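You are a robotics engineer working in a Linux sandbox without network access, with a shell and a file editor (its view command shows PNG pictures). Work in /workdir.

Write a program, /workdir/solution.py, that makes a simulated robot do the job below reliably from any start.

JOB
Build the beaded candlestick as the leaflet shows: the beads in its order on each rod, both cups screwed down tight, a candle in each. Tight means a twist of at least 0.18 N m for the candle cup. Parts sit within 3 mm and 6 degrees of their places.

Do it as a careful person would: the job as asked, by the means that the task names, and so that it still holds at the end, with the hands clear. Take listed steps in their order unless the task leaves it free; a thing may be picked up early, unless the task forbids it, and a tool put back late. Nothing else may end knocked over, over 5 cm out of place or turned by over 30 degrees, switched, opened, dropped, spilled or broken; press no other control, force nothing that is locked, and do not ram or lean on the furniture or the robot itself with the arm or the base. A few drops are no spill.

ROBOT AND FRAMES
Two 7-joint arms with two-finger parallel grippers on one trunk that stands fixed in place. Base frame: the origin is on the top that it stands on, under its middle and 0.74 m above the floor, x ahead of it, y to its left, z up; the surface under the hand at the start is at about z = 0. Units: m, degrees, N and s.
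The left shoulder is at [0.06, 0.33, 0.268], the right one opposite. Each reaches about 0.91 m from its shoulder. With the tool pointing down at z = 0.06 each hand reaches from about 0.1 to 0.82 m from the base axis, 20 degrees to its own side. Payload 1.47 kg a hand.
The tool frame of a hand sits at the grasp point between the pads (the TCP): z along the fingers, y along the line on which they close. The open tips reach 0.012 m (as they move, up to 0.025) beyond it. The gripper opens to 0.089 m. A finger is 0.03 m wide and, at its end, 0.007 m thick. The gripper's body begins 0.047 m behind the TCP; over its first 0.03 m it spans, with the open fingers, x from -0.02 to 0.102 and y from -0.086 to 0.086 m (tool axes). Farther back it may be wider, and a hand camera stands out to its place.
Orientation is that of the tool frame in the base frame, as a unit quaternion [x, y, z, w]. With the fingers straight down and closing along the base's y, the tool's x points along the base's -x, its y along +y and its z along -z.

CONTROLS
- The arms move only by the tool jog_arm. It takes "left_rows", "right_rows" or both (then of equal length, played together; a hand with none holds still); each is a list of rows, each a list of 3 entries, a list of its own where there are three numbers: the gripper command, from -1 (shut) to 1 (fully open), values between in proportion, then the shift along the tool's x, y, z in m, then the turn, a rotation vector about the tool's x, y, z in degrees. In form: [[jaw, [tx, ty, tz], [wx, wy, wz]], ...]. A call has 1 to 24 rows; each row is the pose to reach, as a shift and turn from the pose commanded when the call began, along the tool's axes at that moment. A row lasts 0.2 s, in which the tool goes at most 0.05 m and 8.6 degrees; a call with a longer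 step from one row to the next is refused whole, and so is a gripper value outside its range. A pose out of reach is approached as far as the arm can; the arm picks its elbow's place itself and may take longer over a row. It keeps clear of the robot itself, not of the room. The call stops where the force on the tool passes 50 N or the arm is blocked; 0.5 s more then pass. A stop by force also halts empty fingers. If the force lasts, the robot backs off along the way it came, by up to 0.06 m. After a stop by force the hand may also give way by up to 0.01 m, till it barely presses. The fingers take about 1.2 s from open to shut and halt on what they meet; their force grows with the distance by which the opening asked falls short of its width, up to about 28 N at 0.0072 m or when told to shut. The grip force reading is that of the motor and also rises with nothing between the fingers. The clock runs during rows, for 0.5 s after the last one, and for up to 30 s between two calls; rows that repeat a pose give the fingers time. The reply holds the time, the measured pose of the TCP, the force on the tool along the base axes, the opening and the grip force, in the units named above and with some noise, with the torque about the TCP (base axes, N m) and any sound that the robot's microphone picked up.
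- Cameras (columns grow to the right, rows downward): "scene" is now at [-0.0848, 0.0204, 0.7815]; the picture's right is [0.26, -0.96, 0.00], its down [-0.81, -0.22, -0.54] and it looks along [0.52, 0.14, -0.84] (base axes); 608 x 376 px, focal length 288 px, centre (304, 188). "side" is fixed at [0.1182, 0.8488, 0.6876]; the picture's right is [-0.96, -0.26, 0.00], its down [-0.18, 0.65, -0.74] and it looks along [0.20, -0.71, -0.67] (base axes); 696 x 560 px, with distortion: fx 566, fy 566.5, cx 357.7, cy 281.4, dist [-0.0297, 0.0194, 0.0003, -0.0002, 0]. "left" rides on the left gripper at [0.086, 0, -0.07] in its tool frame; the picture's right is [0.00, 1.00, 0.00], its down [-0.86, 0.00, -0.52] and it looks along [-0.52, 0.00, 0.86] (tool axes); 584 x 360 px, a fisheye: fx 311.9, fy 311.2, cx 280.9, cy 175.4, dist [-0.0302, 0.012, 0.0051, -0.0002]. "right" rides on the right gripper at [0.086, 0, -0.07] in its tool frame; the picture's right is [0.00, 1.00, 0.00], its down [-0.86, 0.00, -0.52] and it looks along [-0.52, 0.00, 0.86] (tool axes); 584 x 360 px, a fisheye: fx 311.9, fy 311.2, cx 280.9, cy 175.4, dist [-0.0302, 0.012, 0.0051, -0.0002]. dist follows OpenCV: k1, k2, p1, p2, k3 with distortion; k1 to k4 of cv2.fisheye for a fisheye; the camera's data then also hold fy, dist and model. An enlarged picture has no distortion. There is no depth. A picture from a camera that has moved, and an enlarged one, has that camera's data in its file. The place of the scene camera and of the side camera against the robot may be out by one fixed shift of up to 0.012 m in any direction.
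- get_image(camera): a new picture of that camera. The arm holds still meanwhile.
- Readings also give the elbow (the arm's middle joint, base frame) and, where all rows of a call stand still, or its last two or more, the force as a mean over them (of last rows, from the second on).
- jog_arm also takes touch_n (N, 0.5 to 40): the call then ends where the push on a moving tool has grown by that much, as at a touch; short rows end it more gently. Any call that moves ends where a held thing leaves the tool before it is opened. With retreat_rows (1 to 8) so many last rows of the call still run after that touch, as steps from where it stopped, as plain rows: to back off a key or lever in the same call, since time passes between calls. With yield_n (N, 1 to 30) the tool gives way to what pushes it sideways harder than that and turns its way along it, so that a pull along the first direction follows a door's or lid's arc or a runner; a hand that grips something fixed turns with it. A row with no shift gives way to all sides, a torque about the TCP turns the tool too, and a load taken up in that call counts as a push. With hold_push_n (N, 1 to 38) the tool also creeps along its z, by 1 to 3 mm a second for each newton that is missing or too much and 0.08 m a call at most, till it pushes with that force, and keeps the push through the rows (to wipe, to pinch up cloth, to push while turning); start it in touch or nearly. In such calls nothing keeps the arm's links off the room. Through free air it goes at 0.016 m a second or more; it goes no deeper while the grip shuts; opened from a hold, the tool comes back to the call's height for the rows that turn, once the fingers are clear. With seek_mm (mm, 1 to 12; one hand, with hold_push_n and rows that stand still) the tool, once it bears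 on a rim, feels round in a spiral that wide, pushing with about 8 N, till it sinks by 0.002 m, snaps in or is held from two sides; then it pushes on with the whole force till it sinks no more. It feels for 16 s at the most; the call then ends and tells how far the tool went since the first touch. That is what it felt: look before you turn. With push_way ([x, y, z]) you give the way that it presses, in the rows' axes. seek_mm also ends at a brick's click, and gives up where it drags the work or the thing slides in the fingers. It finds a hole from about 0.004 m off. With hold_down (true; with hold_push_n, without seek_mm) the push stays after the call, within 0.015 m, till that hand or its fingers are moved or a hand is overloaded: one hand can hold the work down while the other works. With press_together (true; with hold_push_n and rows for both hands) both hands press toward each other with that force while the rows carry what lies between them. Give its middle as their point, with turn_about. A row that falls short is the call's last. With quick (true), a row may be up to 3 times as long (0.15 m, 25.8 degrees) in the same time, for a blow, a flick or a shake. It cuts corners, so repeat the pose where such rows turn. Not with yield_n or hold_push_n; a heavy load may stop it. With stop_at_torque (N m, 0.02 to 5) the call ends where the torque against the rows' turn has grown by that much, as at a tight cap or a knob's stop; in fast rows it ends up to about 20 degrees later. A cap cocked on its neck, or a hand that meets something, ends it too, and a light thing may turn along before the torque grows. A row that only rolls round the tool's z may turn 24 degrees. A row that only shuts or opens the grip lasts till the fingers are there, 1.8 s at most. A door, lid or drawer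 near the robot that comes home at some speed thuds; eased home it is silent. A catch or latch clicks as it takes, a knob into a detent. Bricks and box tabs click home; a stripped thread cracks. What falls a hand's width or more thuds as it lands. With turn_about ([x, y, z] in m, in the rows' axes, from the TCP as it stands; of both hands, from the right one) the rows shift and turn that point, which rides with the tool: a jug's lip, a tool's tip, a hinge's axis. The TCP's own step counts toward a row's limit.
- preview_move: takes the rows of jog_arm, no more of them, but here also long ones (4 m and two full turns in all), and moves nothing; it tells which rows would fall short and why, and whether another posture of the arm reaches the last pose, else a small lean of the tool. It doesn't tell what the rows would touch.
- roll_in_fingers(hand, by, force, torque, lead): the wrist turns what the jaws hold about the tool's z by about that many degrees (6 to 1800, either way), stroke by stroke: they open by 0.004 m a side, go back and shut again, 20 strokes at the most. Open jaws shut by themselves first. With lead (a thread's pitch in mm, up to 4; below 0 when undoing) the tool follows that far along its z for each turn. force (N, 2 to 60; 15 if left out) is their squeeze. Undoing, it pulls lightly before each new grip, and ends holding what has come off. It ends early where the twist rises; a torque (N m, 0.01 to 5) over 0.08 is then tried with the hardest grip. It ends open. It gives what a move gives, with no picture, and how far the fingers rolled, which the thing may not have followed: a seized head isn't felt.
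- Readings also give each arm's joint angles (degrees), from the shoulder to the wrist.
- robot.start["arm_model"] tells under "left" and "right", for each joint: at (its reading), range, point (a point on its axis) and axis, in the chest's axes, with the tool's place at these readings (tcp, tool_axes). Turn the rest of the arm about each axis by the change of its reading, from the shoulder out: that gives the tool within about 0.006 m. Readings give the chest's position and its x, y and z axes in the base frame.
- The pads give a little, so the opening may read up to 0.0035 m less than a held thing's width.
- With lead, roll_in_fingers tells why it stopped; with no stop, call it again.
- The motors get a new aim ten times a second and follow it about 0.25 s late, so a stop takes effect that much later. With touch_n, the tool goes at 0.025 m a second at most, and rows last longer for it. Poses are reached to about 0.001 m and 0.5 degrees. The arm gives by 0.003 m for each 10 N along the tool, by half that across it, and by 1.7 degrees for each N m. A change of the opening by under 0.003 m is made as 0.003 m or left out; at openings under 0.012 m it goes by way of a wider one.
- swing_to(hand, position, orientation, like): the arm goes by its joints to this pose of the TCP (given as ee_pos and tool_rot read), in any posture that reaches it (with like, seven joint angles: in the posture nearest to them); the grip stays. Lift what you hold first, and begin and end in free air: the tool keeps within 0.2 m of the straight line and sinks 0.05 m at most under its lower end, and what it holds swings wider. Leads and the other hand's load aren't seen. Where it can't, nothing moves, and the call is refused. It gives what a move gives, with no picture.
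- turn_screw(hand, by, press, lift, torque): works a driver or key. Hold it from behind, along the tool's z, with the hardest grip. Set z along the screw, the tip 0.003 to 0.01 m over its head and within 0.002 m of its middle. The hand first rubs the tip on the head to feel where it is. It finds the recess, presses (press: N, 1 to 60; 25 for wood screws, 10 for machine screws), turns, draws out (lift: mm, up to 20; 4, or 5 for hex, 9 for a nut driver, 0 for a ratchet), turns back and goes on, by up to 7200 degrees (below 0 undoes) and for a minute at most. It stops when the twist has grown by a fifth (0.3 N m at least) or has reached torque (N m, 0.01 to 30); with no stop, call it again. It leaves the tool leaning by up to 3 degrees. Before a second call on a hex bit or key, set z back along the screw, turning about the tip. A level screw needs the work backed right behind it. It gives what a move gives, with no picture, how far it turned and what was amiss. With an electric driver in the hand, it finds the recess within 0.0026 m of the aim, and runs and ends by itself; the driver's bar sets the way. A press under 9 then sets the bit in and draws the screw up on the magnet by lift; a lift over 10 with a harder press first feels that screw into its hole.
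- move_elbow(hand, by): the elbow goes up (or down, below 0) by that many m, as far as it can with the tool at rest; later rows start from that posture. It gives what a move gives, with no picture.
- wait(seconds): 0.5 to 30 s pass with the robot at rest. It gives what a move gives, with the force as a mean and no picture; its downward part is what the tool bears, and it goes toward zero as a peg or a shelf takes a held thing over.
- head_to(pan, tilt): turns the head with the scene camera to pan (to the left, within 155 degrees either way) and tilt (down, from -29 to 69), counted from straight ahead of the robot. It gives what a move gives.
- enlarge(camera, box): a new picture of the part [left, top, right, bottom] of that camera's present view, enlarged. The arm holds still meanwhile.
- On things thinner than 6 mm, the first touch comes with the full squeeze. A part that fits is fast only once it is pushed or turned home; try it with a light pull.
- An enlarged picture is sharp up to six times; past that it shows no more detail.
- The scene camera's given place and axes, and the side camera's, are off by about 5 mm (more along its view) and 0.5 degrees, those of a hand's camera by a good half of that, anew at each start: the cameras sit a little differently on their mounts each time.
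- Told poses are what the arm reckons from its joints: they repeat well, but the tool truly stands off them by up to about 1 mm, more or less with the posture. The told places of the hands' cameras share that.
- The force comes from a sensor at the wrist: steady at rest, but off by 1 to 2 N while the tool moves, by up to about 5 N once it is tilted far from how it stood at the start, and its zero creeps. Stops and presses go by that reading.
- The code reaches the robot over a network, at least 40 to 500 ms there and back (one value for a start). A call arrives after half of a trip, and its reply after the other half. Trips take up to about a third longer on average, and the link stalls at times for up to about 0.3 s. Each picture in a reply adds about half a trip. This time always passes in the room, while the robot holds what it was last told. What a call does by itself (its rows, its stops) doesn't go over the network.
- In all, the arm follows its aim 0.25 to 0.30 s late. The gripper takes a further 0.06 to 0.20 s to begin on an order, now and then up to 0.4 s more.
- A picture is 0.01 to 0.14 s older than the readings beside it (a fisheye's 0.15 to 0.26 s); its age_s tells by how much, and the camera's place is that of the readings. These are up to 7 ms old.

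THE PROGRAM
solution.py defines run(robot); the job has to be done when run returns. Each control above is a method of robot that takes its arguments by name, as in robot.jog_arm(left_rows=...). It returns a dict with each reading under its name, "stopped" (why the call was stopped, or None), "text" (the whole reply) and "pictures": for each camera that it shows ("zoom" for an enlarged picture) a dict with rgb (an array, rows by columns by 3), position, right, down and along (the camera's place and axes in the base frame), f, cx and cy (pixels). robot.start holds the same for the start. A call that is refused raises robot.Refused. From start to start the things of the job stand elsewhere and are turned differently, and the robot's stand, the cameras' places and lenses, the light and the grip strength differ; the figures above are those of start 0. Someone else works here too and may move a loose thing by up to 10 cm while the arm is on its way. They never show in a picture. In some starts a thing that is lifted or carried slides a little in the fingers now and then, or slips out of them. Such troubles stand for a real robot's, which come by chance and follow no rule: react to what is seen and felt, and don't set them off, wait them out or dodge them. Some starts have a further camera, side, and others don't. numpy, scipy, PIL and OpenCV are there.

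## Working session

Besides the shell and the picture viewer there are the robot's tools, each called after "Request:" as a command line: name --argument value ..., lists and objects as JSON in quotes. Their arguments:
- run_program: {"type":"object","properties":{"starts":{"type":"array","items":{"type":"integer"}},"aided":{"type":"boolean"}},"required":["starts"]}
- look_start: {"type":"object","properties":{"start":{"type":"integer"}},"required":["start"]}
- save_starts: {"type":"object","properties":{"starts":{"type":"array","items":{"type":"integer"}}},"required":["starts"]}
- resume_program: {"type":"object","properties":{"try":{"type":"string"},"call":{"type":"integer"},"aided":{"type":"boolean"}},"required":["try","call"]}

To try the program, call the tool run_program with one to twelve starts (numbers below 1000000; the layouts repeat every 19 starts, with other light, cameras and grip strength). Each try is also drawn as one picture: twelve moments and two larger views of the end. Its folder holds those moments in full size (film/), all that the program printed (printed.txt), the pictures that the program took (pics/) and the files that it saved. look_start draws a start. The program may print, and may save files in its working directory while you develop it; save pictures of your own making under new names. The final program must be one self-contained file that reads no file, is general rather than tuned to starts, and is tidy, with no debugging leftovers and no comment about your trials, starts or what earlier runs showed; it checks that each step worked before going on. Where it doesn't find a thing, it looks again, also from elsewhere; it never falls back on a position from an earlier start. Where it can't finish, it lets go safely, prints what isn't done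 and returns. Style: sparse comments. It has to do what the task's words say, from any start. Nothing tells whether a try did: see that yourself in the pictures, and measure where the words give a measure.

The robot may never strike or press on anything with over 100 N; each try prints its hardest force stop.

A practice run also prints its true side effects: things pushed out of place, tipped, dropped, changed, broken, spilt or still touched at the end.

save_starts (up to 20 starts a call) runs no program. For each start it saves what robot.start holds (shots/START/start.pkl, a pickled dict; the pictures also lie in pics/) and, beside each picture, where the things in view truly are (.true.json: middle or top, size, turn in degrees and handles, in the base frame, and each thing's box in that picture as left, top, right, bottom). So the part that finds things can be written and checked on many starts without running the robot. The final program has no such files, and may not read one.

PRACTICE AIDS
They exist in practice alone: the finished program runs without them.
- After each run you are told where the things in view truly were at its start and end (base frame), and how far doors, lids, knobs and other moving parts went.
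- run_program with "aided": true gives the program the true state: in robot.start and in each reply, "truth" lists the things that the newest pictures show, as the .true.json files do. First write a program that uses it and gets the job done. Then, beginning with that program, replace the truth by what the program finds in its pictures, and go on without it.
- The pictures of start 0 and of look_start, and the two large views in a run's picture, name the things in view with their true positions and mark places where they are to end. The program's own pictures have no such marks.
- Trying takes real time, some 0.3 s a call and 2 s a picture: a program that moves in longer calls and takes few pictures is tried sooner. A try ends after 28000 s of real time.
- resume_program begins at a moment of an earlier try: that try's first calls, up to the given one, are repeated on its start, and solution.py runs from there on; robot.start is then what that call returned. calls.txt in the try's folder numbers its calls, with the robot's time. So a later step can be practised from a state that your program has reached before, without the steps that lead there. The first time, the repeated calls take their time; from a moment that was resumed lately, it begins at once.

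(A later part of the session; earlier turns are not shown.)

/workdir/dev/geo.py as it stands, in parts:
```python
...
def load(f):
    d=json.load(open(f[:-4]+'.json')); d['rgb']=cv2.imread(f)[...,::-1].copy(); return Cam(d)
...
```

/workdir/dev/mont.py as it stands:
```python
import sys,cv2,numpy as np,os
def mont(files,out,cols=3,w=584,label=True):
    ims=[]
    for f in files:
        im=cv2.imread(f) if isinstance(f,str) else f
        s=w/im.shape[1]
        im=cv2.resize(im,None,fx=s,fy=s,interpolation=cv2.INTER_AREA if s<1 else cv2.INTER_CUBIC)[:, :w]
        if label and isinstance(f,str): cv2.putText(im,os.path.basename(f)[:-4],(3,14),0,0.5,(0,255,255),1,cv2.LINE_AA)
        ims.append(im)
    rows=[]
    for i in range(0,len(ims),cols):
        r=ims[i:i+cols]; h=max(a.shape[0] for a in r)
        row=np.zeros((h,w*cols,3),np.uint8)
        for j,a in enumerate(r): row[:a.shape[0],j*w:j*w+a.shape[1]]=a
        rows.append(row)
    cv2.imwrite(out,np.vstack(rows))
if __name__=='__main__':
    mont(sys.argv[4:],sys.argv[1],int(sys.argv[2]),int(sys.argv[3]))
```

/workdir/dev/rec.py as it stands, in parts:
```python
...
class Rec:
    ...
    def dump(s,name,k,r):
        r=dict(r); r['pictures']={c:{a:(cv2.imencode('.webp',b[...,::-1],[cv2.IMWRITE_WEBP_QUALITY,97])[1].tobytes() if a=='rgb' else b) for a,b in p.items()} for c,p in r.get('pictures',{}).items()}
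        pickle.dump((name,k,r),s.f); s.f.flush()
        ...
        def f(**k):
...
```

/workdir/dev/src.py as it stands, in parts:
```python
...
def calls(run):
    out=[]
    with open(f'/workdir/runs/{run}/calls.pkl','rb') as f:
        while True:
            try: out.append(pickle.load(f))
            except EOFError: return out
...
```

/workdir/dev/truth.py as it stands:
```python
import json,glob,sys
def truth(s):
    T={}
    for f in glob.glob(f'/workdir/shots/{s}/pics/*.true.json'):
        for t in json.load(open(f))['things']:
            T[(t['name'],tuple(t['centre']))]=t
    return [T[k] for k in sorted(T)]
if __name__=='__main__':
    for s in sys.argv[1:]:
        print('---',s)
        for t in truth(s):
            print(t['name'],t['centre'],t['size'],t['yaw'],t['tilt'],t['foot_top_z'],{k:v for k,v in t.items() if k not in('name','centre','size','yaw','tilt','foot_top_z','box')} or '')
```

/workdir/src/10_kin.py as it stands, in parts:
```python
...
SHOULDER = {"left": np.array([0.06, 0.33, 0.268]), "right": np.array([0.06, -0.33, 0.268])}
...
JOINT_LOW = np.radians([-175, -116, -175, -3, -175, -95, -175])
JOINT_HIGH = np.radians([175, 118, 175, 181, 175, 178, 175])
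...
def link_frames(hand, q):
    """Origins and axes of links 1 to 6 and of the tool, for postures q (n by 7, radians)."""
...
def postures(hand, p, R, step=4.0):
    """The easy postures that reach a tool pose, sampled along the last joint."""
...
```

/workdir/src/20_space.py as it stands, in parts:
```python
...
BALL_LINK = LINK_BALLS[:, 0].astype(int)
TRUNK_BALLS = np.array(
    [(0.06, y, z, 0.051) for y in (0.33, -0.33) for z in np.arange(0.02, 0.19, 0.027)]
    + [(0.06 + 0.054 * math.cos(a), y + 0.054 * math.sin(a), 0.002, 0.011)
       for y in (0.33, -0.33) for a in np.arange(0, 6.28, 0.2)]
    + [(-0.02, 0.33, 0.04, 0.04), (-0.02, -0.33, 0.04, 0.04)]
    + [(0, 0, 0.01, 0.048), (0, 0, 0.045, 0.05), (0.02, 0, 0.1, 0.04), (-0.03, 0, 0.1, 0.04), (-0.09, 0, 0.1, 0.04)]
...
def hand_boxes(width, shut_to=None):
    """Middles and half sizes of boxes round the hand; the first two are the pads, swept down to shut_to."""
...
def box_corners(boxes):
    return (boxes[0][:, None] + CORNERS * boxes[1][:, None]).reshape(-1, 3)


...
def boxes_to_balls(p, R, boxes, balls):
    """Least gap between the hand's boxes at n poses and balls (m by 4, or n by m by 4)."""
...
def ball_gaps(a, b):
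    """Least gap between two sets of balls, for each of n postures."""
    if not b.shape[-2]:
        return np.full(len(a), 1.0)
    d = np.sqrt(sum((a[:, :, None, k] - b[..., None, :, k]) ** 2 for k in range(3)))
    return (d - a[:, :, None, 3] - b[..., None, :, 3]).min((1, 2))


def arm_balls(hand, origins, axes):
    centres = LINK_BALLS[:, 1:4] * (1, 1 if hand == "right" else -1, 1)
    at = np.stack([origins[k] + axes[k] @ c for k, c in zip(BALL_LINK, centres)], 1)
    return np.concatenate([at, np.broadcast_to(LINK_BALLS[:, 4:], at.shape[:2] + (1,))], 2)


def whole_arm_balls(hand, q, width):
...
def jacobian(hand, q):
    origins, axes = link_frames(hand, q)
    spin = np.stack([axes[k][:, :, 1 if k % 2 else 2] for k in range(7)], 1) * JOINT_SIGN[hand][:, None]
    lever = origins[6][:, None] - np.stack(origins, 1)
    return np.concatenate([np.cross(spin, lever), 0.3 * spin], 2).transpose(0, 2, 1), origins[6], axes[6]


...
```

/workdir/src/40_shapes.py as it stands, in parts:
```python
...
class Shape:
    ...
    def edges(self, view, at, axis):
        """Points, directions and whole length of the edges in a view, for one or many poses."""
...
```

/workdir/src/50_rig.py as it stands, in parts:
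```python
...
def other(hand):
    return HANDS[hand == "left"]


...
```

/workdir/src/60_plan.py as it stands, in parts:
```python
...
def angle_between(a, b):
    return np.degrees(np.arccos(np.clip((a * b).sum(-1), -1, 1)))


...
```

```bash
cd /workdir/dev && export OMP_NUM_THREADS=1 OPENBLAS_NUM_THREADS=1 && cat > t54.py <<'E'
from wj import *
import matplotlib
E
cat > t54.py <<'E'
from wj import *
rows=pickle.load(open('/tmp/sw.pkl','rb'))
R=[r for r in rows if r['got'] is not None and r['direct'] and not r['stopped']]
dt=np.array([r['t']-r['t0'] for r in R]); dq=np.array([np.abs(r['got']-r['a']).max() for r in R])
tcp=np.array([np.linalg.norm(np.diff(link_frames(r['h'],np.radians([r['a'],r['got']]))[0][6],axis=0)) for r in R])
print(len(R))
for lo in range(0,300,15):
    m=(dq>=lo)&(dq<lo+15)
    if m.any(): print(lo,m.sum(),np.percentile(dt[m],[0,10,50,90,99,100]).round(1))
ref=[r for r in rows if r['got'] is None]
print('refused',len(ref))
for r in ref:
    o=link_frames(r['h'],np.radians([r['a'],r['like']]))[0]
    print(r['run'][:3],r['run'][9:],r['i'],r['h'][0],r['a'].round().astype(int),r['like'].round().astype(int),'elb',o[2][1].round(2),'tcp',o[6][1].round(2),r['text'][:22])
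E
python3 t54.py | sed 's/  */ /g' | head -90
```

```text
2729
0 23 [1.1 1.1 1.3 2. 3.2 3.5]
15 478 [ 1.1 1.3 1.5 2.2 3.8 31.5]
30 639 [ 1.4 1.5 1.8 2.4 7.3 16.3]
45 775 [ 1.6 1.9 2.1 2.4 6. 30.1]
60 195 [ 2. 2.1 2.3 2.6 3.1 16.1]
75 132 [2.3 2.4 2.6 2.9 3.3 3.6]
90 93 [2.6 2.7 2.9 3.1 4.1 4.1]
105 109 [2.8 3. 3.2 3.7 4.3 4.4]
120 38 [3.2 3.3 3.5 4.1 4.3 4.3]
135 34 [3.6 3.6 3.8 4.1 4.4 4.4]
150 34 [3.8 3.9 4. 4.2 5.8 6.6]
165 48 [ 4.1 4.2 4.4 5. 10.6 10.7]
180 36 [ 4.4 4.5 4.7 11. 29. 30.1]
195 39 [ 4.7 4.7 4.9 5.5 11.2 11.3]
210 20 [5. 5. 5.2 5.3 5.4 5.4]
225 13 [5.2 5.3 5.5 5.7 6.4 6.5]
240 10 [5.5 5.6 5.8 6. 6.1 6.1]
255 6 [6. 6. 6.2 6.4 6.5 6.5]
270 5 [6.2 6.3 6.5 6.6 6.6 6.6]
285 1 [7. 7. 7. 7. 7. 7.]
refused 50
021 0 561 l [ -40 33 21 69 12 125 -150] [ -39 32 28 95 69 147 -164] elb [0.23 0.43 0.49] tcp [0.42 0.27 0.45] it found no way there;
021 1 452 l [ 19 -20 -7 145 26 96 -149] [-10 -58 -35 148 -7 108 -92] elb [-0.17 0.32 0.46] tcp [0.15 0.41 0.26] it found no way there;
021 3 832 l [ -63 36 57 74 -8 131 -152] [ -91 -21 -37 151 57 143 -136] elb [0.03 0.26 0.56] tcp [0.13 0.47 0.44] it found no way there;
021 5 1024 l [ 14 -48 -37 148 -17 99 -166] [ 30 -34 -29 164 1 89 -156] elb [-0.04 0.42 0.54] tcp [0.15 0.28 0.14] it found no way there;
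026 14 573 l [ 2 -48 -9 120 -14 135 102] [ 1 -30 -14 142 -1 118 36] elb [-0.04 0.34 0.55] tcp [0.16 0.36 0.27] it found no way there;
026 14 575 l [ 0 -39 -10 131 -7 126 68] [ 1 -30 -14 142 -1 118 36] elb [-0.04 0.34 0.55] tcp [0.16 0.36 0.27] it found no way there;
026 14 577 l [ 0 -34 -12 136 -4 122 52] [ 1 -30 -14 142 -1 118 36] elb [-0.04 0.34 0.55] tcp [0.16 0.36 0.27] it found no way there;
026 15 562 l [ -4 -61 30 150 -47 114 65] [ 48 -63 59 164 -60 112 66] elb [-0.14 0.49 0.42] tcp [0.17 0.26 0.47] it found no way there;
026 17 786 l [ 61 -15 -20 127 -17 100 27] [102 21 -32 112 -15 116 156] elb [0.06 0.18 0.53] tcp [0.22 0.1 0.22] it found no way there;
026 18 313 l [ 134 -49 -84 135 13 59 -102] [ 70 -10 -3 126 -19 105 99] elb [0.06 0.33 0.57] tcp [0.23 0.14 0.26] it found no way there;
026 18 315 l [ 98 -27 -40 130 -1 82 -4] [ 70 -10 -3 126 -19 105 99] elb [0.06 0.33 0.57] tcp [0.23 0.14 0.26] it found no way there;
026 18 344 r [ 51 24 -1 95 -23 116 156] [ 34 22 5 90 31 113 -75] elb [ 0.19 -0.24 0.52] tcp [0.29 0.02 0.28] it found no way there;
026 4 275 l [-91 -30 78 104 26 105 87] [ -38 44 66 129 27 95 -132] elb [0.26 0.43 0.46] tcp [0.21 0.07 0.21] it found no way there;
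026 4 316 r [ 78 -6 -3 129 -23 96 87] [ 53 13 -6 102 37 105 -75] elb [ 0.14 -0.24 0.54] tcp [0.21 0.06 0.27] it found no way there;
026 5 465 l [ 37 1 1 120 25 126 -143] [ 49 -66 -71 166 66 92 -150] elb [-0.07 0.56 0.4 ] tcp [0.23 0.21 0.46] it found no way there;
026 5 467 l [ 44 -32 -37 143 45 109 -147] [ 49 -66 -71 166 66 92 -150] elb [-0.07 0.56 0.4 ] tcp [0.23 0.21 0.46] it found no way there;
026 5 469 l [ 47 -49 -54 155 56 100 -149] [ 49 -66 -71 166 66 92 -150] elb [-0.07 0.56 0.4 ] tcp [0.23 0.21 0.46] it found no way there;
026 5 538 l [-87 -45 82 131 12 103 100] [-62 -33 47 131 45 106 -87] elb [0.03 0.2 0.53] tcp [0.35 0.22 0.28] it found no way there;
026 5 754 l [ -25 -55 -3 125 -3 109 -147] [ -55 -9 34 147 -6 123 -164] elb [0.08 0.31 0.56] tcp [0.11 0.38 0.25] it found no way there;
026 5 756 l [ -36 -31 12 136 -5 116 -154] [ -55 -9 34 147 -6 123 -164] elb [0.08 0.31 0.56] tcp [0.11 0.38 0.25] it found no way there;
026 5 758 l [ -48 -21 25 142 -5 119 -160] [ -55 -9 34 147 -6 123 -164] elb [0.08 0.31 0.56] tcp [0.11 0.38 0.25] it found no way there;
028 24 101 r [-37 -31 74 124 16 106 157] [-41 39 84 122 31 96 43] elb [ 0.24 -0.41 0.49] tcp [ 0.2 -0.02 0.31] it found no way there;
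028 24 103 r [-35 3 74 123 24 101 99] [-41 39 84 122 31 96 43] elb [ 0.24 -0.41 0.49] tcp [ 0.2 -0.02 0.31] it found no way there;
028 24 159 l [ 36 29 23 93 29 105 -138] [ 65 15 10 91 -19 118 99] elb [0.11 0.21 0.54] tcp [0.24 0. 0.3 ] it found no way there;
028 25 308 r [ 58 13 -8 113 -44 96 138] [ 35 9 0 94 20 83 -34] elb [ 0.14 -0.27 0.55] tcp [0.43 0.03 0.31] it found no way there;
028 25 464 l [101 2 -21 116 6 134 36] [108 28 -36 110 -11 123 156] elb [0.04 0.15 0.51] tcp [0.18 0.11 0.22] it found no way there;
028 25 602 l [ 38 -18 15 136 -14 70 -62] [ 49 -22 31 137 -29 98 87] elb [-0. 0.36 0.56] tcp [0.22 0.13 0.28] it found no way there;
028 26 5 r [ 20 -6 52 129 -45 136 -81] [ -39 -60 53 115 -47 151 -123] elb [-0.1 -0.15 0.44] tcp [ 0.06 -0.25 0.54] it found no way there;
028 26 7 r [ -8 -31 52 122 -46 145 -101] [ -39 -60 53 115 -47 151 -123] elb [-0.1 -0.15 0.44] tcp [ 0.06 -0.25 0.54] it found no way there;
028 26 318 l [ 32 39 46 85 -6 125 -155] [ 34 -2 47 118 -31 115 17] elb [0.06 0.28 0.56] tcp [0.23 0.1 0.3 ] it found no way there;
028 26 321 l [ 33 -2 48 118 -31 116 17] [ 39 -14 44 140 -21 102 150] elb [0.01 0.32 0.56] tcp [0.18 0.17 0.22] it found no way there;
028 26 506 l [ 66 -7 1 129 -15 129 57] [ 73 20 -2 124 -43 162 125] elb [0.11 0.19 0.52] tcp [0.22 0.17 0.4 ] it found no way there;
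028 26 508 l [ 65 6 4 126 -29 146 92] [ 73 20 -2 124 -43 162 125] elb [0.11 0.19 0.52] tcp [0.22 0.17 0.4 ] it found no way there;
028 26 591 r [100 -15 -30 142 -22 110 169] [ 69 -17 -17 130 4 100 54] elb [ 0.06 -0.37 0.56] tcp [ 0.19 -0.13 0.25] it found no way there;
028 26 669 l [ 31 -12 -52 126 -27 98 157] [-26 23 -16 95 18 125 -99] elb [0.2 0.41 0.52] tcp [0.36 0.48 0.25] it found no way there;
028 30 794 r [ 54 -6 5 136 -48 90 138] [ 42 16 26 92 33 115 -75] elb [ 0.14 -0.23 0.54] tcp [0.09 0.07 0.34] it found no way there;
028 30 796 r [ 49 5 15 114 -8 102 32] [ 42 16 26 92 33 115 -75] elb [ 0.14 -0.23 0.54] tcp [0.09 0.07 0.34] it found no way there;
028 31 126 r [ 57 37 -10 76 -22 121 149] [ 47 23 -15 75 37 119 -81] elb [ 0.18 -0.22 0.52] tcp [0.33 0.04 0.34] it found no way there;
028 32 120 r [ 96 9 -16 117 -22 110 157] [ 61 35 -30 59 43 118 -75] elb [ 0.18 -0.16 0.48] tcp [0.34 0.12 0.33] it found no way there;
028 32 228 r [ 43 -10 23 127 -15 86 144] [ 39 9 48 62 6 111 -69] elb [ 0.1 -0.25 0.55] tcp [0.08 0.12 0.51] it found no way there;
030 20 296 l [ 108 -45 -86 114 -21 109 -140] [113 19 -53 109 -19 117 87] elb [0.05 0.2 0.54] tcp [0.27 0.12 0.28] it found no way there;
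030 20 298 l [105 -10 -65 111 -18 112 -29] [113 19 -53 109 -19 117 87] elb [0.05 0.2 0.54] tcp [0.27 0.12 0.28] it found no way there;
030 20 784 l [ 71 -7 1 115 -2 92 -44] [ 99 7 -18 94 -8 123 84] elb [0.06 0.24 0.55] tcp [0.14 0.02 0.33] it found no way there;
030 23 135 r [ 50 22 -1 98 -24 115 156] [ 43 10 15 100 17 106 -87] elb [ 0.12 -0.25 0.55] tcp [0.19 0.02 0.27] it found no way there;
030 24 451 l [-89 -41 86 126 4 114 99] [-41 -4 50 118 51 131 -36] elb [0.1 0.31 0.56] tcp [0.25 0.11 0.39] it found no way there;
030 32 120 r [ 96 9 -17 117 -21 110 157] [ 61 35 -30 60 43 118 -75] elb [ 0.18 -0.16 0.48] tcp [0.34 0.12 0.33] it found no way there;
030 32 280 l [ 88 15 -25 140 -44 -5 50] [115 -25 -42 139 13 8 63] elb [0.13 0.39 0.55] tcp [ 0.22 -0.18 0.36] it found no way there;
030 33 127 r [ 84 43 -42 76 8 128 157] [ 96 27 -51 75 29 151 -93] elb [ 0.08 -0.16 0.51] tcp [ 0.15 -0.01 0.39] it found no way there;
030 35 464 r [ 24 -30 40 139 -23 89 -18] [ -4 -41 82 154 -54 104 -53] elb [-0.12 -0.26 0.49] tcp [ 0.28 -0.24 0.37] it found no way there;
030 35 466 r [ 10 -34 60 146 -39 97 -34] [ -4 -41 82 154 -54 104 -53] elb [-0.12 -0.26 0.49] tcp [ 0.28 -0.24 0.37] it found no way there;
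```

```bash
cd /workdir/dev && export OMP_NUM_THREADS=1 OPENBLAS_NUM_THREADS=1 && cat > t55.py <<'E'
from wj import *
rows=pickle.load(open('/tmp/sw.pkl','rb'))
POST=TRUNK_BALLS[-22:]
def feats(r):
    h=r['h']; q=np.radians(np.linspace(r['a'],r['like'],15)); o,ax=link_frames(h,q); b=arm_balls(h,o,ax); tcp=o[6]
    boxes=hand_boxes(r['w']); oth=whole_arm_balls(other(h),np.radians(r['oth']),0.089)
    line=tcp[-1]-tcp[0]; t=np.clip((tcp-tcp[0])@line/max(line@line,1e-9),0,1)
    Rr=Rotation.from_matrix(ax[6][0].T@ax[6][-1]).magnitude()
    return dict(dev=np.linalg.norm(tcp-tcp[0]-t[:,None]*line,axis=1).max(),sink=tcp[[0,-1],2].min()-tcp[:,2].min(),
      hand_own=boxes_to_balls(tcp,ax[6],boxes,b[:,BALL_LINK<=3]).min(),hand_wr=boxes_to_balls(tcp,ax[6],(boxes[0][-2:],boxes[1][-2:]),b[:,BALL_LINK==4]).min(),hand_post=boxes_to_balls(tcp,ax[6],boxes,POST).min(),arm_post=ball_gaps(b[:,BALL_LINK>=1],POST).min(),
      oth=min(ball_gaps(b,oth).min(),boxes_to_balls(tcp,ax[6],boxes,oth).min()),ex=o[2][:,0].min(),rot=Rr,dq7=np.radians(abs(r['a'][6]-r['like'][6])),dq=np.radians(np.abs(r['a']-r['like']).max()),
      sv=np.linalg.svd(jacobian(h,q[-1])[0],compute_uv=False)[0,-1])
for r in rows: r['f']=feats(r)
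pickle.dump(rows,open('/tmp/sw2.pkl','wb'))
E
python3 t55.py; cat > t56.py <<'E'
from wj import *
rows=pickle.load(open('/tmp/sw2.pkl','rb')); keys=list(rows[0]['f'])
print(keys)
ok=[r for r in rows if r['got'] is not None]
for p in(0.1,1,5,50,95,99,99.9): print(p,[round(float(np.percentile([r['f'][k] for r in ok],p)),3) for k in keys])
print('refused')
for r in rows:
    if r['got'] is None or r['stopped']: print(r['run'][:3],r['run'][9:],r['i'],r['h'][0],'STOP' if r['stopped'] else '',[round(float(r['f'][k]),3) for k in keys])
E
python3 t56.py | sed 's/0\././g'
```

```text
['dev', 'sink', 'hand_own', 'hand_wr', 'hand_post', 'arm_post', 'oth', 'ex', 'rot', 'dq7', 'dq', 'sv']
.1 [.0, .0, .014, .021, .033, .025, .011, -.201, .001, .0, .023, .031]
1 [.001, .0, .029, .048, .057, .038, .025, -.178, .001, .003, .216, .066]
5 [.004, .0, .048, .08, .115, .067, .056, -.162, .003, .033, .305, .094]
50 [.015, .0, .13, .109, .263, .167, .294, -.084, .8, .44, .8, .144]
95 [.057, .005, .175, .13, .478, .197, .395, .11, 3.138, 3.763, 3.763, .159]
99 [.072, .01, .184, .133, .545, .241, .418, .189, 3.141, 4.592, 4.592, .167]
99.9 [.078, .019, .193, .136, .616, .298, .465, .25, 3.142, 5.294, 5.294, .178]
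refused
021 0 561 l  [.039, .0, .016, .015, .496, .226, .429, .226, 1.43, .252, 1.0, .136]
021 1 452 l  [.042, .0, .022, .109, .215, .159, .367, -.168, 1.466, 1.0, 1.0, .144]
021 3 832 l  [.06, .007, .06, .054, .419, .165, .358, .03, 2.307, .263, 1.648, .094]
021 5 1024 l  [.021, .0, .008, .102, .236, .183, .413, -.116, .378, .166, .326, .111]
026 14 573 l  [.016, .0, .019, .087, .342, .175, .4, -.121, 1.32, 1.152, 1.152, .168]
026 14 575 l  [.004, .0, .019, .11, .342, .176, .399, -.082, .647, .555, .555, .168]
026 14 577 l  [.001, .0, .019, .115, .342, .177, .399, -.063, .32, .278, .278, .168]
026 15 562 l  [.031, .0, .093, .11, .139, .039, .016, -.181, 1.289, .021, .918, .092]
026 17 786 l  [.009, .0, .103, .08, .151, .114, .087, .059, 2.121, 2.246, 2.246, .14]
026 18 313 l  [.026, .0, .145, .097, .158, .19, .174, .063, 2.812, 3.508, 3.508, .158]
026 18 315 l  [.007, .005, .145, .097, .192, .19, .176, .063, 1.95, 1.789, 1.789, .158]
026 18 344 r  [.035, .009, .103, .08, .238, .181, .219, .166, 2.113, 4.034, 4.034, .116]
026 4 275 l  [.032, .0, .132, .103, .159, .175, .273, .099, 1.873, 3.821, 3.821, .12]
026 4 316 r  [.039, .005, .138, .103, .134, .15, .118, .068, 2.693, 2.822, 2.822, .126]
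026 5 465 l  [.022, .0, .091, .079, .172, .189, .281, -.075, 2.059, .12, 1.272, .084]
026 5 467 l  [.009, .0, .127, .108, .222, .197, .345, -.075, 1.072, .055, .603, .084]
026 5 469 l  [.002, .0, .127, .108, .258, .198, .391, -.075, .541, .027, .303, .084]
026 5 538 l  [.019, .0, .079, .096, .346, .112, .298, .033, 2.732, 3.252, 3.252, .123]
026 5 754 l  [.04, .0, -.014, .069, .337, .117, .38, -.131, 1.479, .297, .797, .129]
026 5 756 l  [.01, .0, -.014, .069, .337, .151, .398, -.021, .747, .182, .388, .129]
026 5 758 l  [.002, .0, -.014, .069, .337, .19, .418, .037, .374, .068, .203, .129]
028 24 101 r  [.04, .01, .088, .085, .165, .097, .216, -.018, 2.945, 1.991, 1.991, .1]
028 24 103 r  [.013, .0, .144, .096, .163, .222, .216, .112, 1.503, .983, .983, .1]
028 24 159 l  [.033, .004, .125, .097, .138, .168, .057, .106, 2.169, 4.124, 4.124, .117]
028 25 308 r  [.045, .014, .148, .085, .332, .186, .276, .129, 2.708, 3.0, 3.0, .106]
028 25 464 l  [.01, .0, .085, .069, .062, .077, .063, .035, 2.55, 2.087, 2.087, .142]
028 25 602 l  [.014, .0, .15, .103, .134, .084, .156, -.005, 2.265, 2.595, 2.595, .125]
028 26 5 r  [.078, .0, .044, .058, .179, .025, .14, -.101, 1.179, .739, 1.03, .163]
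028 26 7 r  [.023, .0, .042, .058, .179, .025, .207, -.101, .568, .395, .538, .163]
028 26 318 l  [.007, .0, .082, .07, .11, .112, .06, .061, 2.802, 3.0, 3.0, .1]
028 26 321 l  [.004, .0, .095, .085, .088, .069, .082, .009, 2.288, 2.321, 2.321, .105]
028 26 506 l  [.03, .0, .021, .029, .179, .144, .129, .065, 1.791, 1.186, 1.186, .129]
028 26 508 l  [.008, .0, .021, .029, .182, .144, .129, .092, .92, .573, .573, .129]
028 26 591 r  [.014, .001, .075, .085, .16, .167, .201, .061, 1.93, 2.0, 2.0, .15]
028 26 669 l  [.026, .0, .117, .085, .516, .185, .373, .055, 2.138, 4.468, 4.468, .126]
028 30 794 r  [.057, .012, .128, .085, .095, .185, .05, .069, 2.319, 3.716, 3.716, .117]
028 30 796 r  [.021, .0, .128, .121, .095, .185, .05, .101, 2.302, 1.855, 1.855, .117]
028 31 126 r  [.031, .0, .097, .074, .291, .165, .222, .178, 2.092, 4.014, 4.014, .091]
028 32 120 r  [.037, .0, .118, .085, .133, .107, .067, .065, 2.672, 4.042, 4.042, .063]
028 32 228 r  [.047, .0, .132, .085, .124, .108, .1, .044, 2.213, 3.707, 3.707, .051]
030 20 296 l  [.052, .0, .123, .103, .228, .121, .123, .049, 2.312, 3.965, 3.965, .115]
030 20 298 l  [.01, .0, .124, .103, .228, .121, .123, .049, 2.092, 2.021, 2.021, .115]
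030 20 784 l  [.003, .0, .122, .104, .114, .112, .061, .062, 2.168, 2.231, 2.231, .125]
030 23 135 r  [.018, .004, .106, .081, .171, .182, .122, .125, 1.763, 4.231, 4.231, .125]
030 24 146 r STOP [.02, .0, .129, .103, .251, .124, .118, .082, 2.802, 3.053, 3.053, .101]
030 24 451 l  [.043, .0, .048, .097, .269, .127, .247, .065, 2.708, 2.361, 2.361, .113]
030 32 120 r  [.037, .0, .118, .085, .133, .108, .068, .064, 2.671, 4.041, 4.041, .064]
030 32 280 l  [.028, .0, .193, .111, .135, .149, .07, .079, 1.389, .214, 1.0, .057]
030 33 127 r  [.013, .0, .05, .06, .15, .093, .128, .083, 1.525, 4.363, 4.363, .09]
030 35 427 r STOP [.055, .017, .054, .096, .198, .112, .268, -.144, 1.694, .474, 1.0, .126]
030 35 464 r  [.024, .0, .09, .134, .181, .056, .169, -.123, 1.348, .599, .728, .074]
030 35 466 r  [.006, .0, .09, .135, .184, .056, .169, -.123, .702, .319, .375, .074]
030 35 554 r STOP [.067, .0, .138, .119, .112, .175, .098, -.125, 1.017, 1.269, 1.269, .137]
```

```bash
cd /workdir/dev && export OMP_NUM_THREADS=1 OPENBLAS_NUM_THREADS=1 && cat > t57.py <<'E'
from wj import *
rows=pickle.load(open('/tmp/sw2.pkl','rb')); keys=list(rows[0]['f'])
n=0; big=0
for p,r in zip(rows,rows[1:]):
    if r['got'] is None or not r['direct'] or p['h']!=r['h'] or p['got'] is None: continue
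    dq=np.abs(r['got']-r['a']).max(); ex=r['t']-r['t0']-(1.1+dq/52); n+=1; big+=r['f']['dq7']>1.7
    if ex>1.0: print(r['run'][:3],r['run'][9:],r['i'],r['h'][0],'%.1f'%ex,r['a'].round().astype(int),r['like'].round().astype(int),'off %.0f'%np.abs(r['got']-r['like']).max(),[round(float(r['f'][k]),3) for k in ('dev','hand_own','hand_post','arm_post','oth','ex')])
print(n,big)
for lo in np.arange(0,5.5,.5):
    m=[r for r in rows if lo<=r['f']['dq7']<lo+.5]; print(lo,len(m),sum(r['got'] is None for r in m))
E
python3 t57.py | sed 's/0\././g;s/  */ /g' | head -70
```

```text
021 5 600 r 8.3 [ 5 -62 -1 135 -24 95 -120] [ 8 -48 6 155 10 82 -97] off 0 [.021, .101, .274, .175, .393, -.171]
021 5 677 l 1.3 [ 14 -30 32 124 4 92 87] [ 14 -78 -10 132 -15 96 -148] off 184 [.05, .147, .246, .182, .285, -.206]
026 15 121 l 1.1 [ 19 -1 27 109 31 115 -150] [ -42 0 33 106 19 102 -153] off 34 [.056, .11, .153, .185, .181, .092]
026 15 565 l 1.7 [ 71 -40 41 162 -65 137 79] [ 43 -50 16 141 -52 129 22] off 2 [.012, .091, .139, .038, .031, -.089]
026 15 783 r 4.6 [ -30 -50 11 123 8 107 -140] [ -20 -48 25 139 11 88 -148] off 1 [.009, .107, .314, .102, .311, -.109]
026 18 739 l 1.2 [ 65 -64 -6 146 17 69 63] [ 73 19 3 117 -36 117 156] off 3 [.034, .099, .156, .139, .074, -.037]
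028 26 541 l 2.4 [ 23 -36 -81 106 45 146 79] [ 26 -53 -34 117 7 126 -81] off 0 [.008, .07, .381, .187, .049, -.114]
028 26 552 l 2.4 [ 34 -60 -34 102 -16 98 -114] [ -13 -46 -5 122 -4 104 -138] off 3 [.026, .14, .395, .161, .015, -.138]
028 31 472 l 1.1 [ 52 -13 -45 120 -22 78 125] [ 57 3 -6 120 -32 96 144] off 11 [.016, .15, .299, .203, .218, .07]
028 33 619 r 8.5 [ -30 -50 11 123 8 107 -141] [ 8 -43 27 142 61 49 -97] off 0 [.054, .137, .29, .102, .276, -.112]
028 33 756 r 9.3 [ -30 -50 11 123 9 107 -141] [ -16 -45 33 121 -25 93 -115] off 1 [.016, .137, .343, .102, .351, -.103]
030 20 614 l 1.0 [ 25 -40 -2 157 -42 69 100] [ 69 -26 15 152 -42 76 126] off 1 [.034, .155, .115, .05, .149, -.074]
030 21 438 r 29.8 [ -24 -49 8 123 6 106 -137] [ 6 -51 3 131 -21 83 -135] off 0 [.016, .137, .343, .123, .371, -.134]
030 21 553 r 27.4 [ -24 -49 8 123 6 106 -137] [ -8 -45 14 110 13 92 -79] off 0 [.014, .137, .301, .122, .37, -.111]
030 35 555 r 2.1 [ 19 -40 10 116 37 100 -73] [ 9 -49 12 122 50 108 -89] off 3 [.002, .144, .163, .179, .12, -.129]
2393 358
.0 3608 14
.5 1079 5
1.0 698 3
1.5 295 3
2.0 234 7
2.5 129 2
3.0 130 3
3.5 433 5
4.0 148 8
4.5 58 0
5.0 21 0
```

```bash
cd /workdir/dev && export OMP_NUM_THREADS=1 OPENBLAS_NUM_THREADS=1 && cat src.py | head -30; cat > t58.py <<'E'
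from wj import *
import src
rows=pickle.load(open('/tmp/sw2.pkl','rb'))
g=postures.__globals__; g['EASY_LOW'],g['EASY_HIGH']=JOINT_LOW,JOINT_HIGH
for r in rows:
    if r['stopped'] and r['run'][:3]=='030':
        h=r['h']; o,ax=link_frames(h,np.radians(r['like'])); q=np.degrees(postures(h,o[6][0],ax[6][0],1.0))
        d=q-r['a']; t=(d@(r['got']-r['a']))/(d*d).sum(1); res=np.abs(r['a']+t[:,None]*d-r['got']).max(1)
        print(r['run'],r['i'],r['a'].round(),r['like'].round(),r['got'].round(), r['t']-r['t0'])
        for i in res.argsort()[:3]: print('   ',q[i].round(),'t %.2f res %.0f'%(t[i],res[i]))
        print(r['text'].split('\n')[-4:])
E
python3 t58.py | sed 's/  */ /g'
```

```text
import glob,sys
sys.path.insert(0,'/workdir/dev')
for _f in sorted(glob.glob('/workdir/src/*.py')): exec(compile(open(_f).read(),_f,'exec'))
import pickle,time
def note(*a): pass
from mont import mont
from truth import truth
np.set_printoptions(precision=4,suppress=True,linewidth=200)
def calls(run):
    out=[]
    with open(f'/workdir/runs/{run}/calls.pkl','rb') as f:
        while True:
            try: out.append(pickle.load(f))
            except EOFError: return out
def decode(p):
    p=dict(p); p['rgb']=cv2.imdecode(np.frombuffer(p['rgb'],np.uint8),1)[...,::-1].copy(); return p
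def views_of(run,offsets=None):
    """(call index, camera, box, View, state) for each enlarge of a recorded run."""
    class Fake:
        Refused=Exception
    C=calls(run); f=Fake(); f.start=C[0][2]; rig=Rig(f); out=[]
    if offsets: rig.offset.update(offsets)
    for i,(n,k,r) in enumerate(C):
        if 'left_ee_pos' in r: rig.state=r
        if n=='enlarge' and 'refused' not in r:
            f.enlarge=lambda **kk: {'pictures':{'zoom':decode(r['pictures']['zoom'])}}
            v=rig.enlarge(k['camera'],k['box']); v.index=i; v.box=k['box']; v.state=rig.state; out.append(v)
    return out
def ortho(views,x0,x1,y0,y1,res,z):
    X,Y=np.meshgrid(np.arange(x1,x0,-res),np.arange(y1,y0,-res),indexing='ij'); P=np.stack([X,Y,0*X+z],-1)
030_start24 146 [ 42. -6. -13. 116. 26. 95. -88.] [ 75. 30. -11. 81. -17. 115. 87.] [ 56. -34. -17. 147. 17. 51. -51.] 2.5
 [ 96. 108. -141. 74. 58. 145. 13.] t -0.04 res 42
 [ 94. 109. -143. 74. 59. 146. 12.] t -0.04 res 42
 [ 97. 107. -139. 74. 56. 144. 14.] t -0.04 res 42
['head pan, tilt: [7.9, 60.1]', 'hardest press of base, trunk or arm so far: 43 N', 'stops so far: 1', 'stopped (right hand): the arm was blocked (forearm on something outside); the commanded pose is now the measured one']
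030_start35 427 [ 3. -48. 3. 123. 2. 105. -115.] [ 18. -51. 40. 137. -55. 149. -88.] [ 23. -44. 14. 128. -23. 135. -90.] 2.5
 [ 42. -39. 26. 133. -48. 165. -67.] t 0.50 res 1
 [ 43. -39. 25. 133. -48. 165. -66.] t 0.50 res 1
 [ 41. -39. 27. 133. -49. 164. -68.] t 0.51 res 1
['chest axes: [[1.0, 0.0001, -0.0001], [-0.0001, 1.0, -0.0001], [0.0001, 0.0001, 1.0]]', 'head pan, tilt: [8.0, 60.0]', 'stops so far: 1', 'stopped (right hand): the arm was blocked; the commanded pose is now the measured one']
030_start35 554 [ 3. -48. 2. 123. 2. 105. -115.] [ 39. -35. 10. 113. 60. 93. -42.] [ 19. -40. 10. 116. 37. 100. -73.] 3.2000000000000455
 [ 30. -36. 14. 113. 63. 97. -44.] t 0.58 res 1
 [ 35. -35. 12. 113. 61. 95. -43.] t 0.58 res 2
 [ 25. -36. 17. 112. 65. 100. -45.] t 0.59 res 3
['head pan, tilt: [8.0, 60.0]', 'hardest press of base, trunk or arm so far: 33 N', 'stops so far: 2', 'stopped (right hand): the arm was blocked; the commanded pose is now the measured one']
```

```bash
cd /workdir/dev && export OMP_NUM_THREADS=1 OPENBLAS_NUM_THREADS=1 && cat > t59.py <<'E'
from wj import *
rows=pickle.load(open('/tmp/sw2.pkl','rb'))
def f2(r):
    h=r['h']; q=np.radians(np.linspace(r['a'],r['like'],15)); o,ax=link_frames(h,q); R=ax[6]
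    up=R[:,2,:]; tilt=np.degrees(np.arccos(-R[:,2,2]))
    corners=o[6][:,None]+box_corners(hand_boxes(r['w']))@np.swapaxes(R,1,2); low=corners[...,2].min(1)
    ends=np.minimum(angle_between(up,up[0]),angle_between(up,up[-1]))
    sv=np.linalg.svd(jacobian(h,q)[0],compute_uv=False)[:,-1]
    return dict(w=r['w'],tilt=tilt.max(),upend=angle_between(up[0],up[-1]),updev=ends.max(),upmax=angle_between(up,up[0]).max(),sink=low[[0,-1]].min()-low.min(),sv=sv[-1],q5=abs(r['like'][4]),q2=abs(r['like'][1]),q6=r['like'][5],oth=r['f']['oth'],post=r['f']['hand_post'],x=o[6][-1][0],far=np.linalg.norm(o[6][-1]-SHOULDER[h]))
B=[r for r in rows if r['f']['dq7']>1.7]
F=[f2(r) for r in B]; bad=np.array([r['got'] is None or bool(r['stopped']) for r in B]); print(len(B),bad.sum())
for k in F[0]:
    v=np.array([f[k] for f in F]); print(k,'ok',np.percentile(v[~bad],[5,25,50,75,95]).round(3),'bad',np.percentile(v[bad],[0,10,50,90,100]).round(3))
E
python3 t59.py | sed 's/  */ /g'
```

```text
1329 29
w ok [0.022 0.031 0.088 0.089 0.089] bad [0.018 0.021 0.027 0.028 0.053]
tilt ok [nan nan nan nan nan] bad [30.019 49.154 60.051 79.389 90. ]
upend ok [ 0.093 0.259 16.159 41.033 87.383] bad [ 18.497 48.059 65.206 107.699 138.273]
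updev ok [ 4.921 13.059 19.541 27.724 55.068] bad [ 23.751 38.532 70.632 93.214 109.436]
upmax ok [ 7.818 19.102 22.523 42.767 93.604] bad [ 39.429 67.154 96.68 119.681 138.273]
sink ok [0. 0. 0. 0.005 0.01 ] bad [0. 0. 0.001 0.016 0.024]
sv ok [0.098 0.132 0.145 0.152 0.158] bad [0.051 0.085 0.117 0.144 0.158]
q5 ok [ 0.389 2.779 7.359 17.706 38.512] bad [ 4.481 10.036 20.953 42.755 51.287]
q2 ok [ 8.026 24.225 36.244 47.439 61.303] bad [ 1.623 8.538 18.698 34.635 44.147]
q6 ok [ 63.686 77.552 88.251 103.565 116.928] bad [ 82.558 97.416 114.807 123.312 151.468]
oth ok [0.062 0.227 0.301 0.36 0.392] bad [0.05 0.059 0.123 0.273 0.373]
post ok [0.131 0.205 0.272 0.35 0.477] bad [0.062 0.095 0.158 0.299 0.516]
x ok [0.171 0.26 0.26 0.304 0.377] bad [0.081 0.129 0.226 0.341 0.428]
far ok [0.2 0.252 0.286 0.341 0.489] bad [0.208 0.256 0.334 0.512 0.53 ]/workdir/dev/t59.py:5: RuntimeWarning: invalid value encountered in arccos
  up=R[:,2,:]; tilt=np.degrees(np.arccos(-R[:,2,2]))
```

```bash
cd /workdir/dev && export OMP_NUM_THREADS=1 OPENBLAS_NUM_THREADS=1 && cat > t60.py <<'E'
from wj import *
import os
rows=pickle.load(open('/tmp/sw2.pkl','rb'))
ff={}
for run in sorted({r['run'] for r in rows}):
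    f=0
    for i,(n,k,r) in enumerate(calls(run)):
        if n=='swing_to': ff[run,i]=last[k['hand']+'_finger_force']
        if 'left_ee_pos' in r: last=r
def f2(r):
    h=r['h']; q=np.radians(np.linspace(r['a'],r['like'],21)); o,ax=link_frames(h,q); R=ax[6]
    up=R[:,2,:]; a0=angle_between(up,up[0]); a1=angle_between(up,up[-1]); z=R[:,:,2]
    return dict(upend=a0[-1],over=a0.max()-a0[-1],over2=np.maximum(a0,a1).max()-a0[-1],detour=(a0+a1).max()-a0[-1],updev=np.minimum(a0,a1).max(),upmax=a0.max())
for r in rows: r['held']=ff[r['run'],r['i']]>10 and r['w']>0.01; r['g']=f2(r)
pickle.dump(rows,open('/tmp/sw3.pkl','wb'))
B=[r for r in rows if r['held']]
bad=np.array([r['got'] is None or bool(r['stopped']) for r in B]); print(len(B),bad.sum())
for k in B[0]['g']:
    v=np.array([r['g'][k] for r in B]); print(k,'ok',np.percentile(v[~bad],[50,75,90,95,99,100]).round(0),'bad',np.sort(v[bad]).round(0).astype(int))
E
python3 t60.py | sed 's/  */ /g'
```

```text
1329 35
upend ok [ 18. 39. 60. 74. 100. 133.] bad [ 18 45 47 48 48 48 48 49 51 52 56 56 56 60 63 63 65 65 68 68 69 81 83 86 88 89 95 97 97 99 105 105 119 124 138]
over ok [ 0. 0. 1. 2. 18. 34.] bad [ 0 0 0 0 0 0 0 0 0 0 0 0 0 0 0 0 1 5 6 8 12 20 20 21 31 32 34 51 51 52 53 53 54 56 59]
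over2 ok [ 0. 0. 1. 3. 18. 57.] bad [ 0 0 0 0 0 0 0 0 0 0 0 0 0 0 0 2 8 10 13 14 20 20 21 31 38 51 51 51 51 52 53 54 56 56 59]
detour ok [ 1. 3. 9. 14. 39. 114.] bad [ 0 0 1 1 5 6 8 8 11 12 12 13 14 14 17 37 44 59 59 64 67 76 78 90 95 125 125 125 128 131 141 143 144 148 155]
updev ok [10. 20. 31. 42. 57. 68.] bad [ 24 24 33 35 36 38 38 40 41 49 49 51 51 53 54 56 66 67 69 70 71 75 82 82 82 84 87 89 90 93 93 93 94 100 109]
upmax ok [ 19. 39. 60. 74. 100. 133.] bad [ 39 48 60 63 65 65 68 76 77 78 81 83 83 84 88 89 90 91 95 97 97 99 99 100 101 103 104 105 105 110 117 119 121 131 138]
```

```bash
cd /workdir/dev && export OMP_NUM_THREADS=1 OPENBLAS_NUM_THREADS=1 && cat > t61.py <<'E'
from wj import *
rows=[r for r in pickle.load(open('/tmp/sw3.pkl','rb')) if r['got'] is not None and not r['stopped']]
POST=TRUNK_BALLS[-22:]
out=[]
for r in rows:
    h=r['h']; q=np.radians([r['like'],r['got']]); o,ax=link_frames(h,q); b=arm_balls(h,o,ax)
    J=jacobian(h,q)[0][0]; n=np.linalg.svd(J)[2][-1]; de=np.linalg.norm(link_frames(h,q[0]+0.01*n)[0][2][0]-o[2][0])/0.01
    boxes=hand_boxes(r['w']); oth=whole_arm_balls(other(h),np.radians(r['oth']),0.089)
    r['e']=dict(d=np.linalg.norm(o[2][0]-o[2][1]),n7=abs(n[6])/de,ex=o[2][0,0],ez=o[2][0,2],q2=r['like'][1],q4=r['like'][3],q5=abs(r['like'][4]),q6=r['like'][5],q7=abs(r['like'][6]),q3=abs(r['like'][2]),
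        own=boxes_to_balls(o[6],ax[6],boxes,b[:,BALL_LINK<=3])[0],post=min(ball_gaps(b[:,BALL_LINK>=1],POST)[0],boxes_to_balls(o[6],ax[6],boxes,POST)[0]),oth=min(ball_gaps(b,oth)[0],boxes_to_balls(o[6],ax[6],boxes,oth)[0]))
pickle.dump(rows,open('/tmp/sw4.pkl','wb'))
d=np.array([r['e']['d'] for r in rows]); print(np.percentile(d,[50,90,99]),(d>.025).sum())
for k in rows[0]['e']:
    v=np.array([r['e'][k] for r in rows]); edges=np.percentile(v,[0,0.5,2,5,15,50,85,95,98,99.5,100])
    print(k,' '.join('%.3g:%d/%d'%(a,((v>=a)&(v<=b)&(d>.025)).sum(),((v>=a)&(v<=b)).sum()) for a,b in zip(edges,edges[1:])))
for r in rows:
    if r['e']['d']>0.035: print(r['run'][:3],r['run'][9:],r['i'],r['h'][0],r['like'].round().astype(int),(r['got']-r['like']).round().astype(int),[round(float(r['e'][k]),3) for k in('d','n7','ex','own','post','oth')])
E
python3 t61.py | sed 's/0\././g;s/  */ /g'
```

```text
[.0027 .0103 .0235] 54
d 3.57e-05:0/34 .000184:0/102 .000339:0/203 .000523:0/678 .00095:0/2374 .00267:0/2374 .00826:0/678 .0138:0/203 .0197:20/102 .031:34/34
n7 .000609:0/34 .154:0/102 .414:1/203 .864:6/678 1.73:5/2373 2.33:27/2373 2.93:15/679 6.2:0/204 9.54:0/102 31.6:0/34
ex -.214:5/34 -.178:2/110 -.171:7/236 -.15:14/678 -.121:16/2375 -.045:4/2375 .0827:4/678 .158:0/203 .202:1/102 .246:1/34
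ez .34:7/34 .402:17/102 .438:8/208 .455:17/684 .483:4/2376 .533:1/2381 .56:0/682 .565:0/215 .565:0/102 .566:0/34
q2 -78.4:8/34 -66:14/102 -61.8:12/203 -58.7:12/686 -51.8:6/2377 -34.1:1/2375 -5.64:0/678 18.3:1/203 31:0/102 42.7:0/34
q4 35.5:0/34 67.6:0/102 83.1:1/205 95.8:10/686 114:18/2373 133:15/2373 147:3/678 153:4/203 157:3/102 165:0/34
q5 .000104:0/34 .0525:0/102 .151:0/203 .599:0/685 2.54:14/2381 12:23/2373 3.6:7/678 47.5:7/203 58.7:2/102 71.3:1/34
q6 -37.8:0/34 36.4:3/102 51.8:2/208 61.1:1/686 67.7:5/2373 87.5:15/2373 107:15/678 121:9/203 132:1/102 144:3/34
q7 0:0/34 1.52:1/102 1.9:2/203 21.5:4/725 60:18/2533 114:16/2594 147:5/810 156:1/404 162:7/137 170:6/43
q3 .000138:0/40 .0877:0/113 .193:1/227 .694:1/691 2.52:3/2378 12.3:15/2383 32.4:20/678 56.6:10/203 71.8:2/102 83.4:2/34
own .0016:1/34 .0297:1/102 .0451:4/203 .0653:12/678 .0979:25/2373 .149:6/2373 .176:0/678 .183:3/203 .19:0/102 .194:2/34
post .00287:5/34 .034:13/102 .0572:9/221 .084:10/680 .12:5/2373 .178:5/2387 .191:5/680 .207:0/203 .24:2/102 .266:0/34
oth -.00215:1/34 .0283:0/102 .0485:3/203 .0883:7/678 .194:29/2373 .336:7/2373 .392:3/678 .408:3/203 .427:1/102 .463:0/34
021 1 35 r [ -5 -62 44 133 -34 77 -100] [ 15 12 -4 -2 -11 10 10] [.082, 2.316, -.176, .172, .08, .245]
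021 1 802 l [ 94 -78 -58 146 15 88 -104] [ -9 14 3 -1 9 6 -12] [.084, 2.612, .126, .122, .195, .338]
021 5 128 r [ -14 -78 5 163 -25 42 -117] [ -45 18 12 -27 -125 -86 128] [.225, 3.231, -.206, .167, .147, .382]
021 5 545 r [ 29 -72 47 148 32 41 -11] [ 6 5 -3 1 -11 -3 8] [.039, 3.129, -.191, .201, .038, .164]
021 5 677 l [ 14 -78 -10 132 -15 96 -148] [ -56 36 5 -19 -148 -184 133] [.27, 2.705, -.206, .148, .184, .413]
021 5 1000 l [-45 -76 -1 127 23 123 36] [ 98 24 -2 -10 148 -218 -100] [.374, 3.002, -.132, .099, .03, .285]
021 5 1047 r [ 0 -71 44 146 -3 45 -63] [ 10 9 -5 -1 -17 3 14] [.066, 3.449, -.204, .187, .095, .269]
021 5 1104 l [ -54 -68 -17 106 -3 118 -133] [-53 15 1 -1 19 6 -42] [.214, 3.333, -.101, .122, .033, .301]
026 10 5 r [ 21 -59 29 132 -16 54 -156] [ 15 6 -6 -1 -15 5 12] [.069, 3.013, -.161, .19, .103, .106]
026 10 658 r [ 1 -60 22 110 6 111 -41] [ 27 8 -4 0 -11 0 20] [.11, 3.045, -.168, .131, .107, .334]
026 15 374 l [ -13 -66 -14 123 4 96 -142] [-25 5 5 -1 13 4 -18] [.111, 2.778, -.183, .149, .152, .345]
026 15 564 l [ 48 -63 59 164 -60 112 66] [ 23 24 -18 -3 -5 25 13] [.152, 1.394, -.14, .093, .039, .106]
026 16 4 r [ -6 -50 69 159 -62 124 -135] [ 28 28 -25 -3 -2 27 16] [.161, 1.432, -.145, .057, .083, .273]
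026 17 637 l [ 73 -62 13 141 -50 92 110] [ 26 4 -9 -2 -10 18 11] [.114, 1.696, -.022, .154, .112, .298]
026 4 741 l [ -5 -60 0 117 -5 98 -109] [ 19 27 -6 -23 172 -193 191] [.153, 2.787, -.166, .147, .165, .389]
026 5 4 r [ -18 -64 34 135 -12 57 -170] [ 27 13 -10 -2 -26 11 21] [.129, 3.019, -.164, .196, .097, .206]
028 24 86 l [ -41 -66 22 110 -11 125 -127] [36 13 -3 -2 -7 8 31] [.154, 3.406, -.113, .11, .034, .197]
028 24 866 r [-31 -63 61 154 -53 112 -99] [ 80 40 -64 -8 -1 48 39] [.298, 1.711, -.13, .064, .053, .247]
028 26 9 r [ -39 -60 53 115 -47 151 -123] [ 6 7 0 -2 1 6 8] [.039, 3.516, -.098, .046, .025, .238]
028 26 66 l [ 44 -66 18 147 76 62 -88] [ 27 5 -10 2 -17 -21 9] [.123, .708, -.129, .186, .039, .111]
028 26 410 l [ 32 -61 -64 96 5 90 -145] [ -7 16 -7 -1 15 4 -13] [.075, 3.296, -.121, .157, .19, .394]
028 26 539 l [ 38 -57 -47 109 6 122 10] [-7 6 0 0 3 1 -8] [.04, 3.348, -.093, .125, .193, .065]
028 26 540 l [ 30 -61 -72 110 40 130 100] [ -7 26 -9 -4 5 17 -21] [.12, 2.959, -.131, .11, .189, .058]
028 26 551 l [ 45 -66 -32 102 -24 102 -106] [-10 6 -2 1 8 -4 -8] [.049, 2.905, -.098, .145, .197, .064]
028 32 245 r [ -23 -56 50 120 -26 90 -164] [ 22 19 -6 -2 -15 12 16] [.115, 2.55, -.131, .161, .049, .288]
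030 21 5 r [ -17 -58 52 133 23 93 -170] [ 6 6 -2 1 -5 -3 6] [.039, 2.491, -.147, .099, .061, .116]
030 21 614 r [ -16 -52 40 113 -22 108 -170] [ 27 15 -8 -2 -11 11 18] [.111, 2.736, -.13, .119, .089, .332]
030 23 727 r [ -28 31 85 117 55 125 -149] [ 41 -23 -53 -3 8 20 -13] [.117, 2.161, .22, .086, .121, .226]
030 35 5 r [-19 -59 36 134 -47 147 -69] [ 27 14 -13 -5 11 17 30] [.125, 2.928, -.147, .044, .1, .366]
030 35 219 r [ -4 -54 40 137 -52 143 -116] [ 9 6 -4 -1 1 7 7] [.046, 2.389, -.152, .074, .117, .31]
030 35 220 r [-22 -54 53 112 -26 129 -89] [16 16 -2 -2 -3 8 17] [.09, 3.232, -.126, .11, .041, .232]
```

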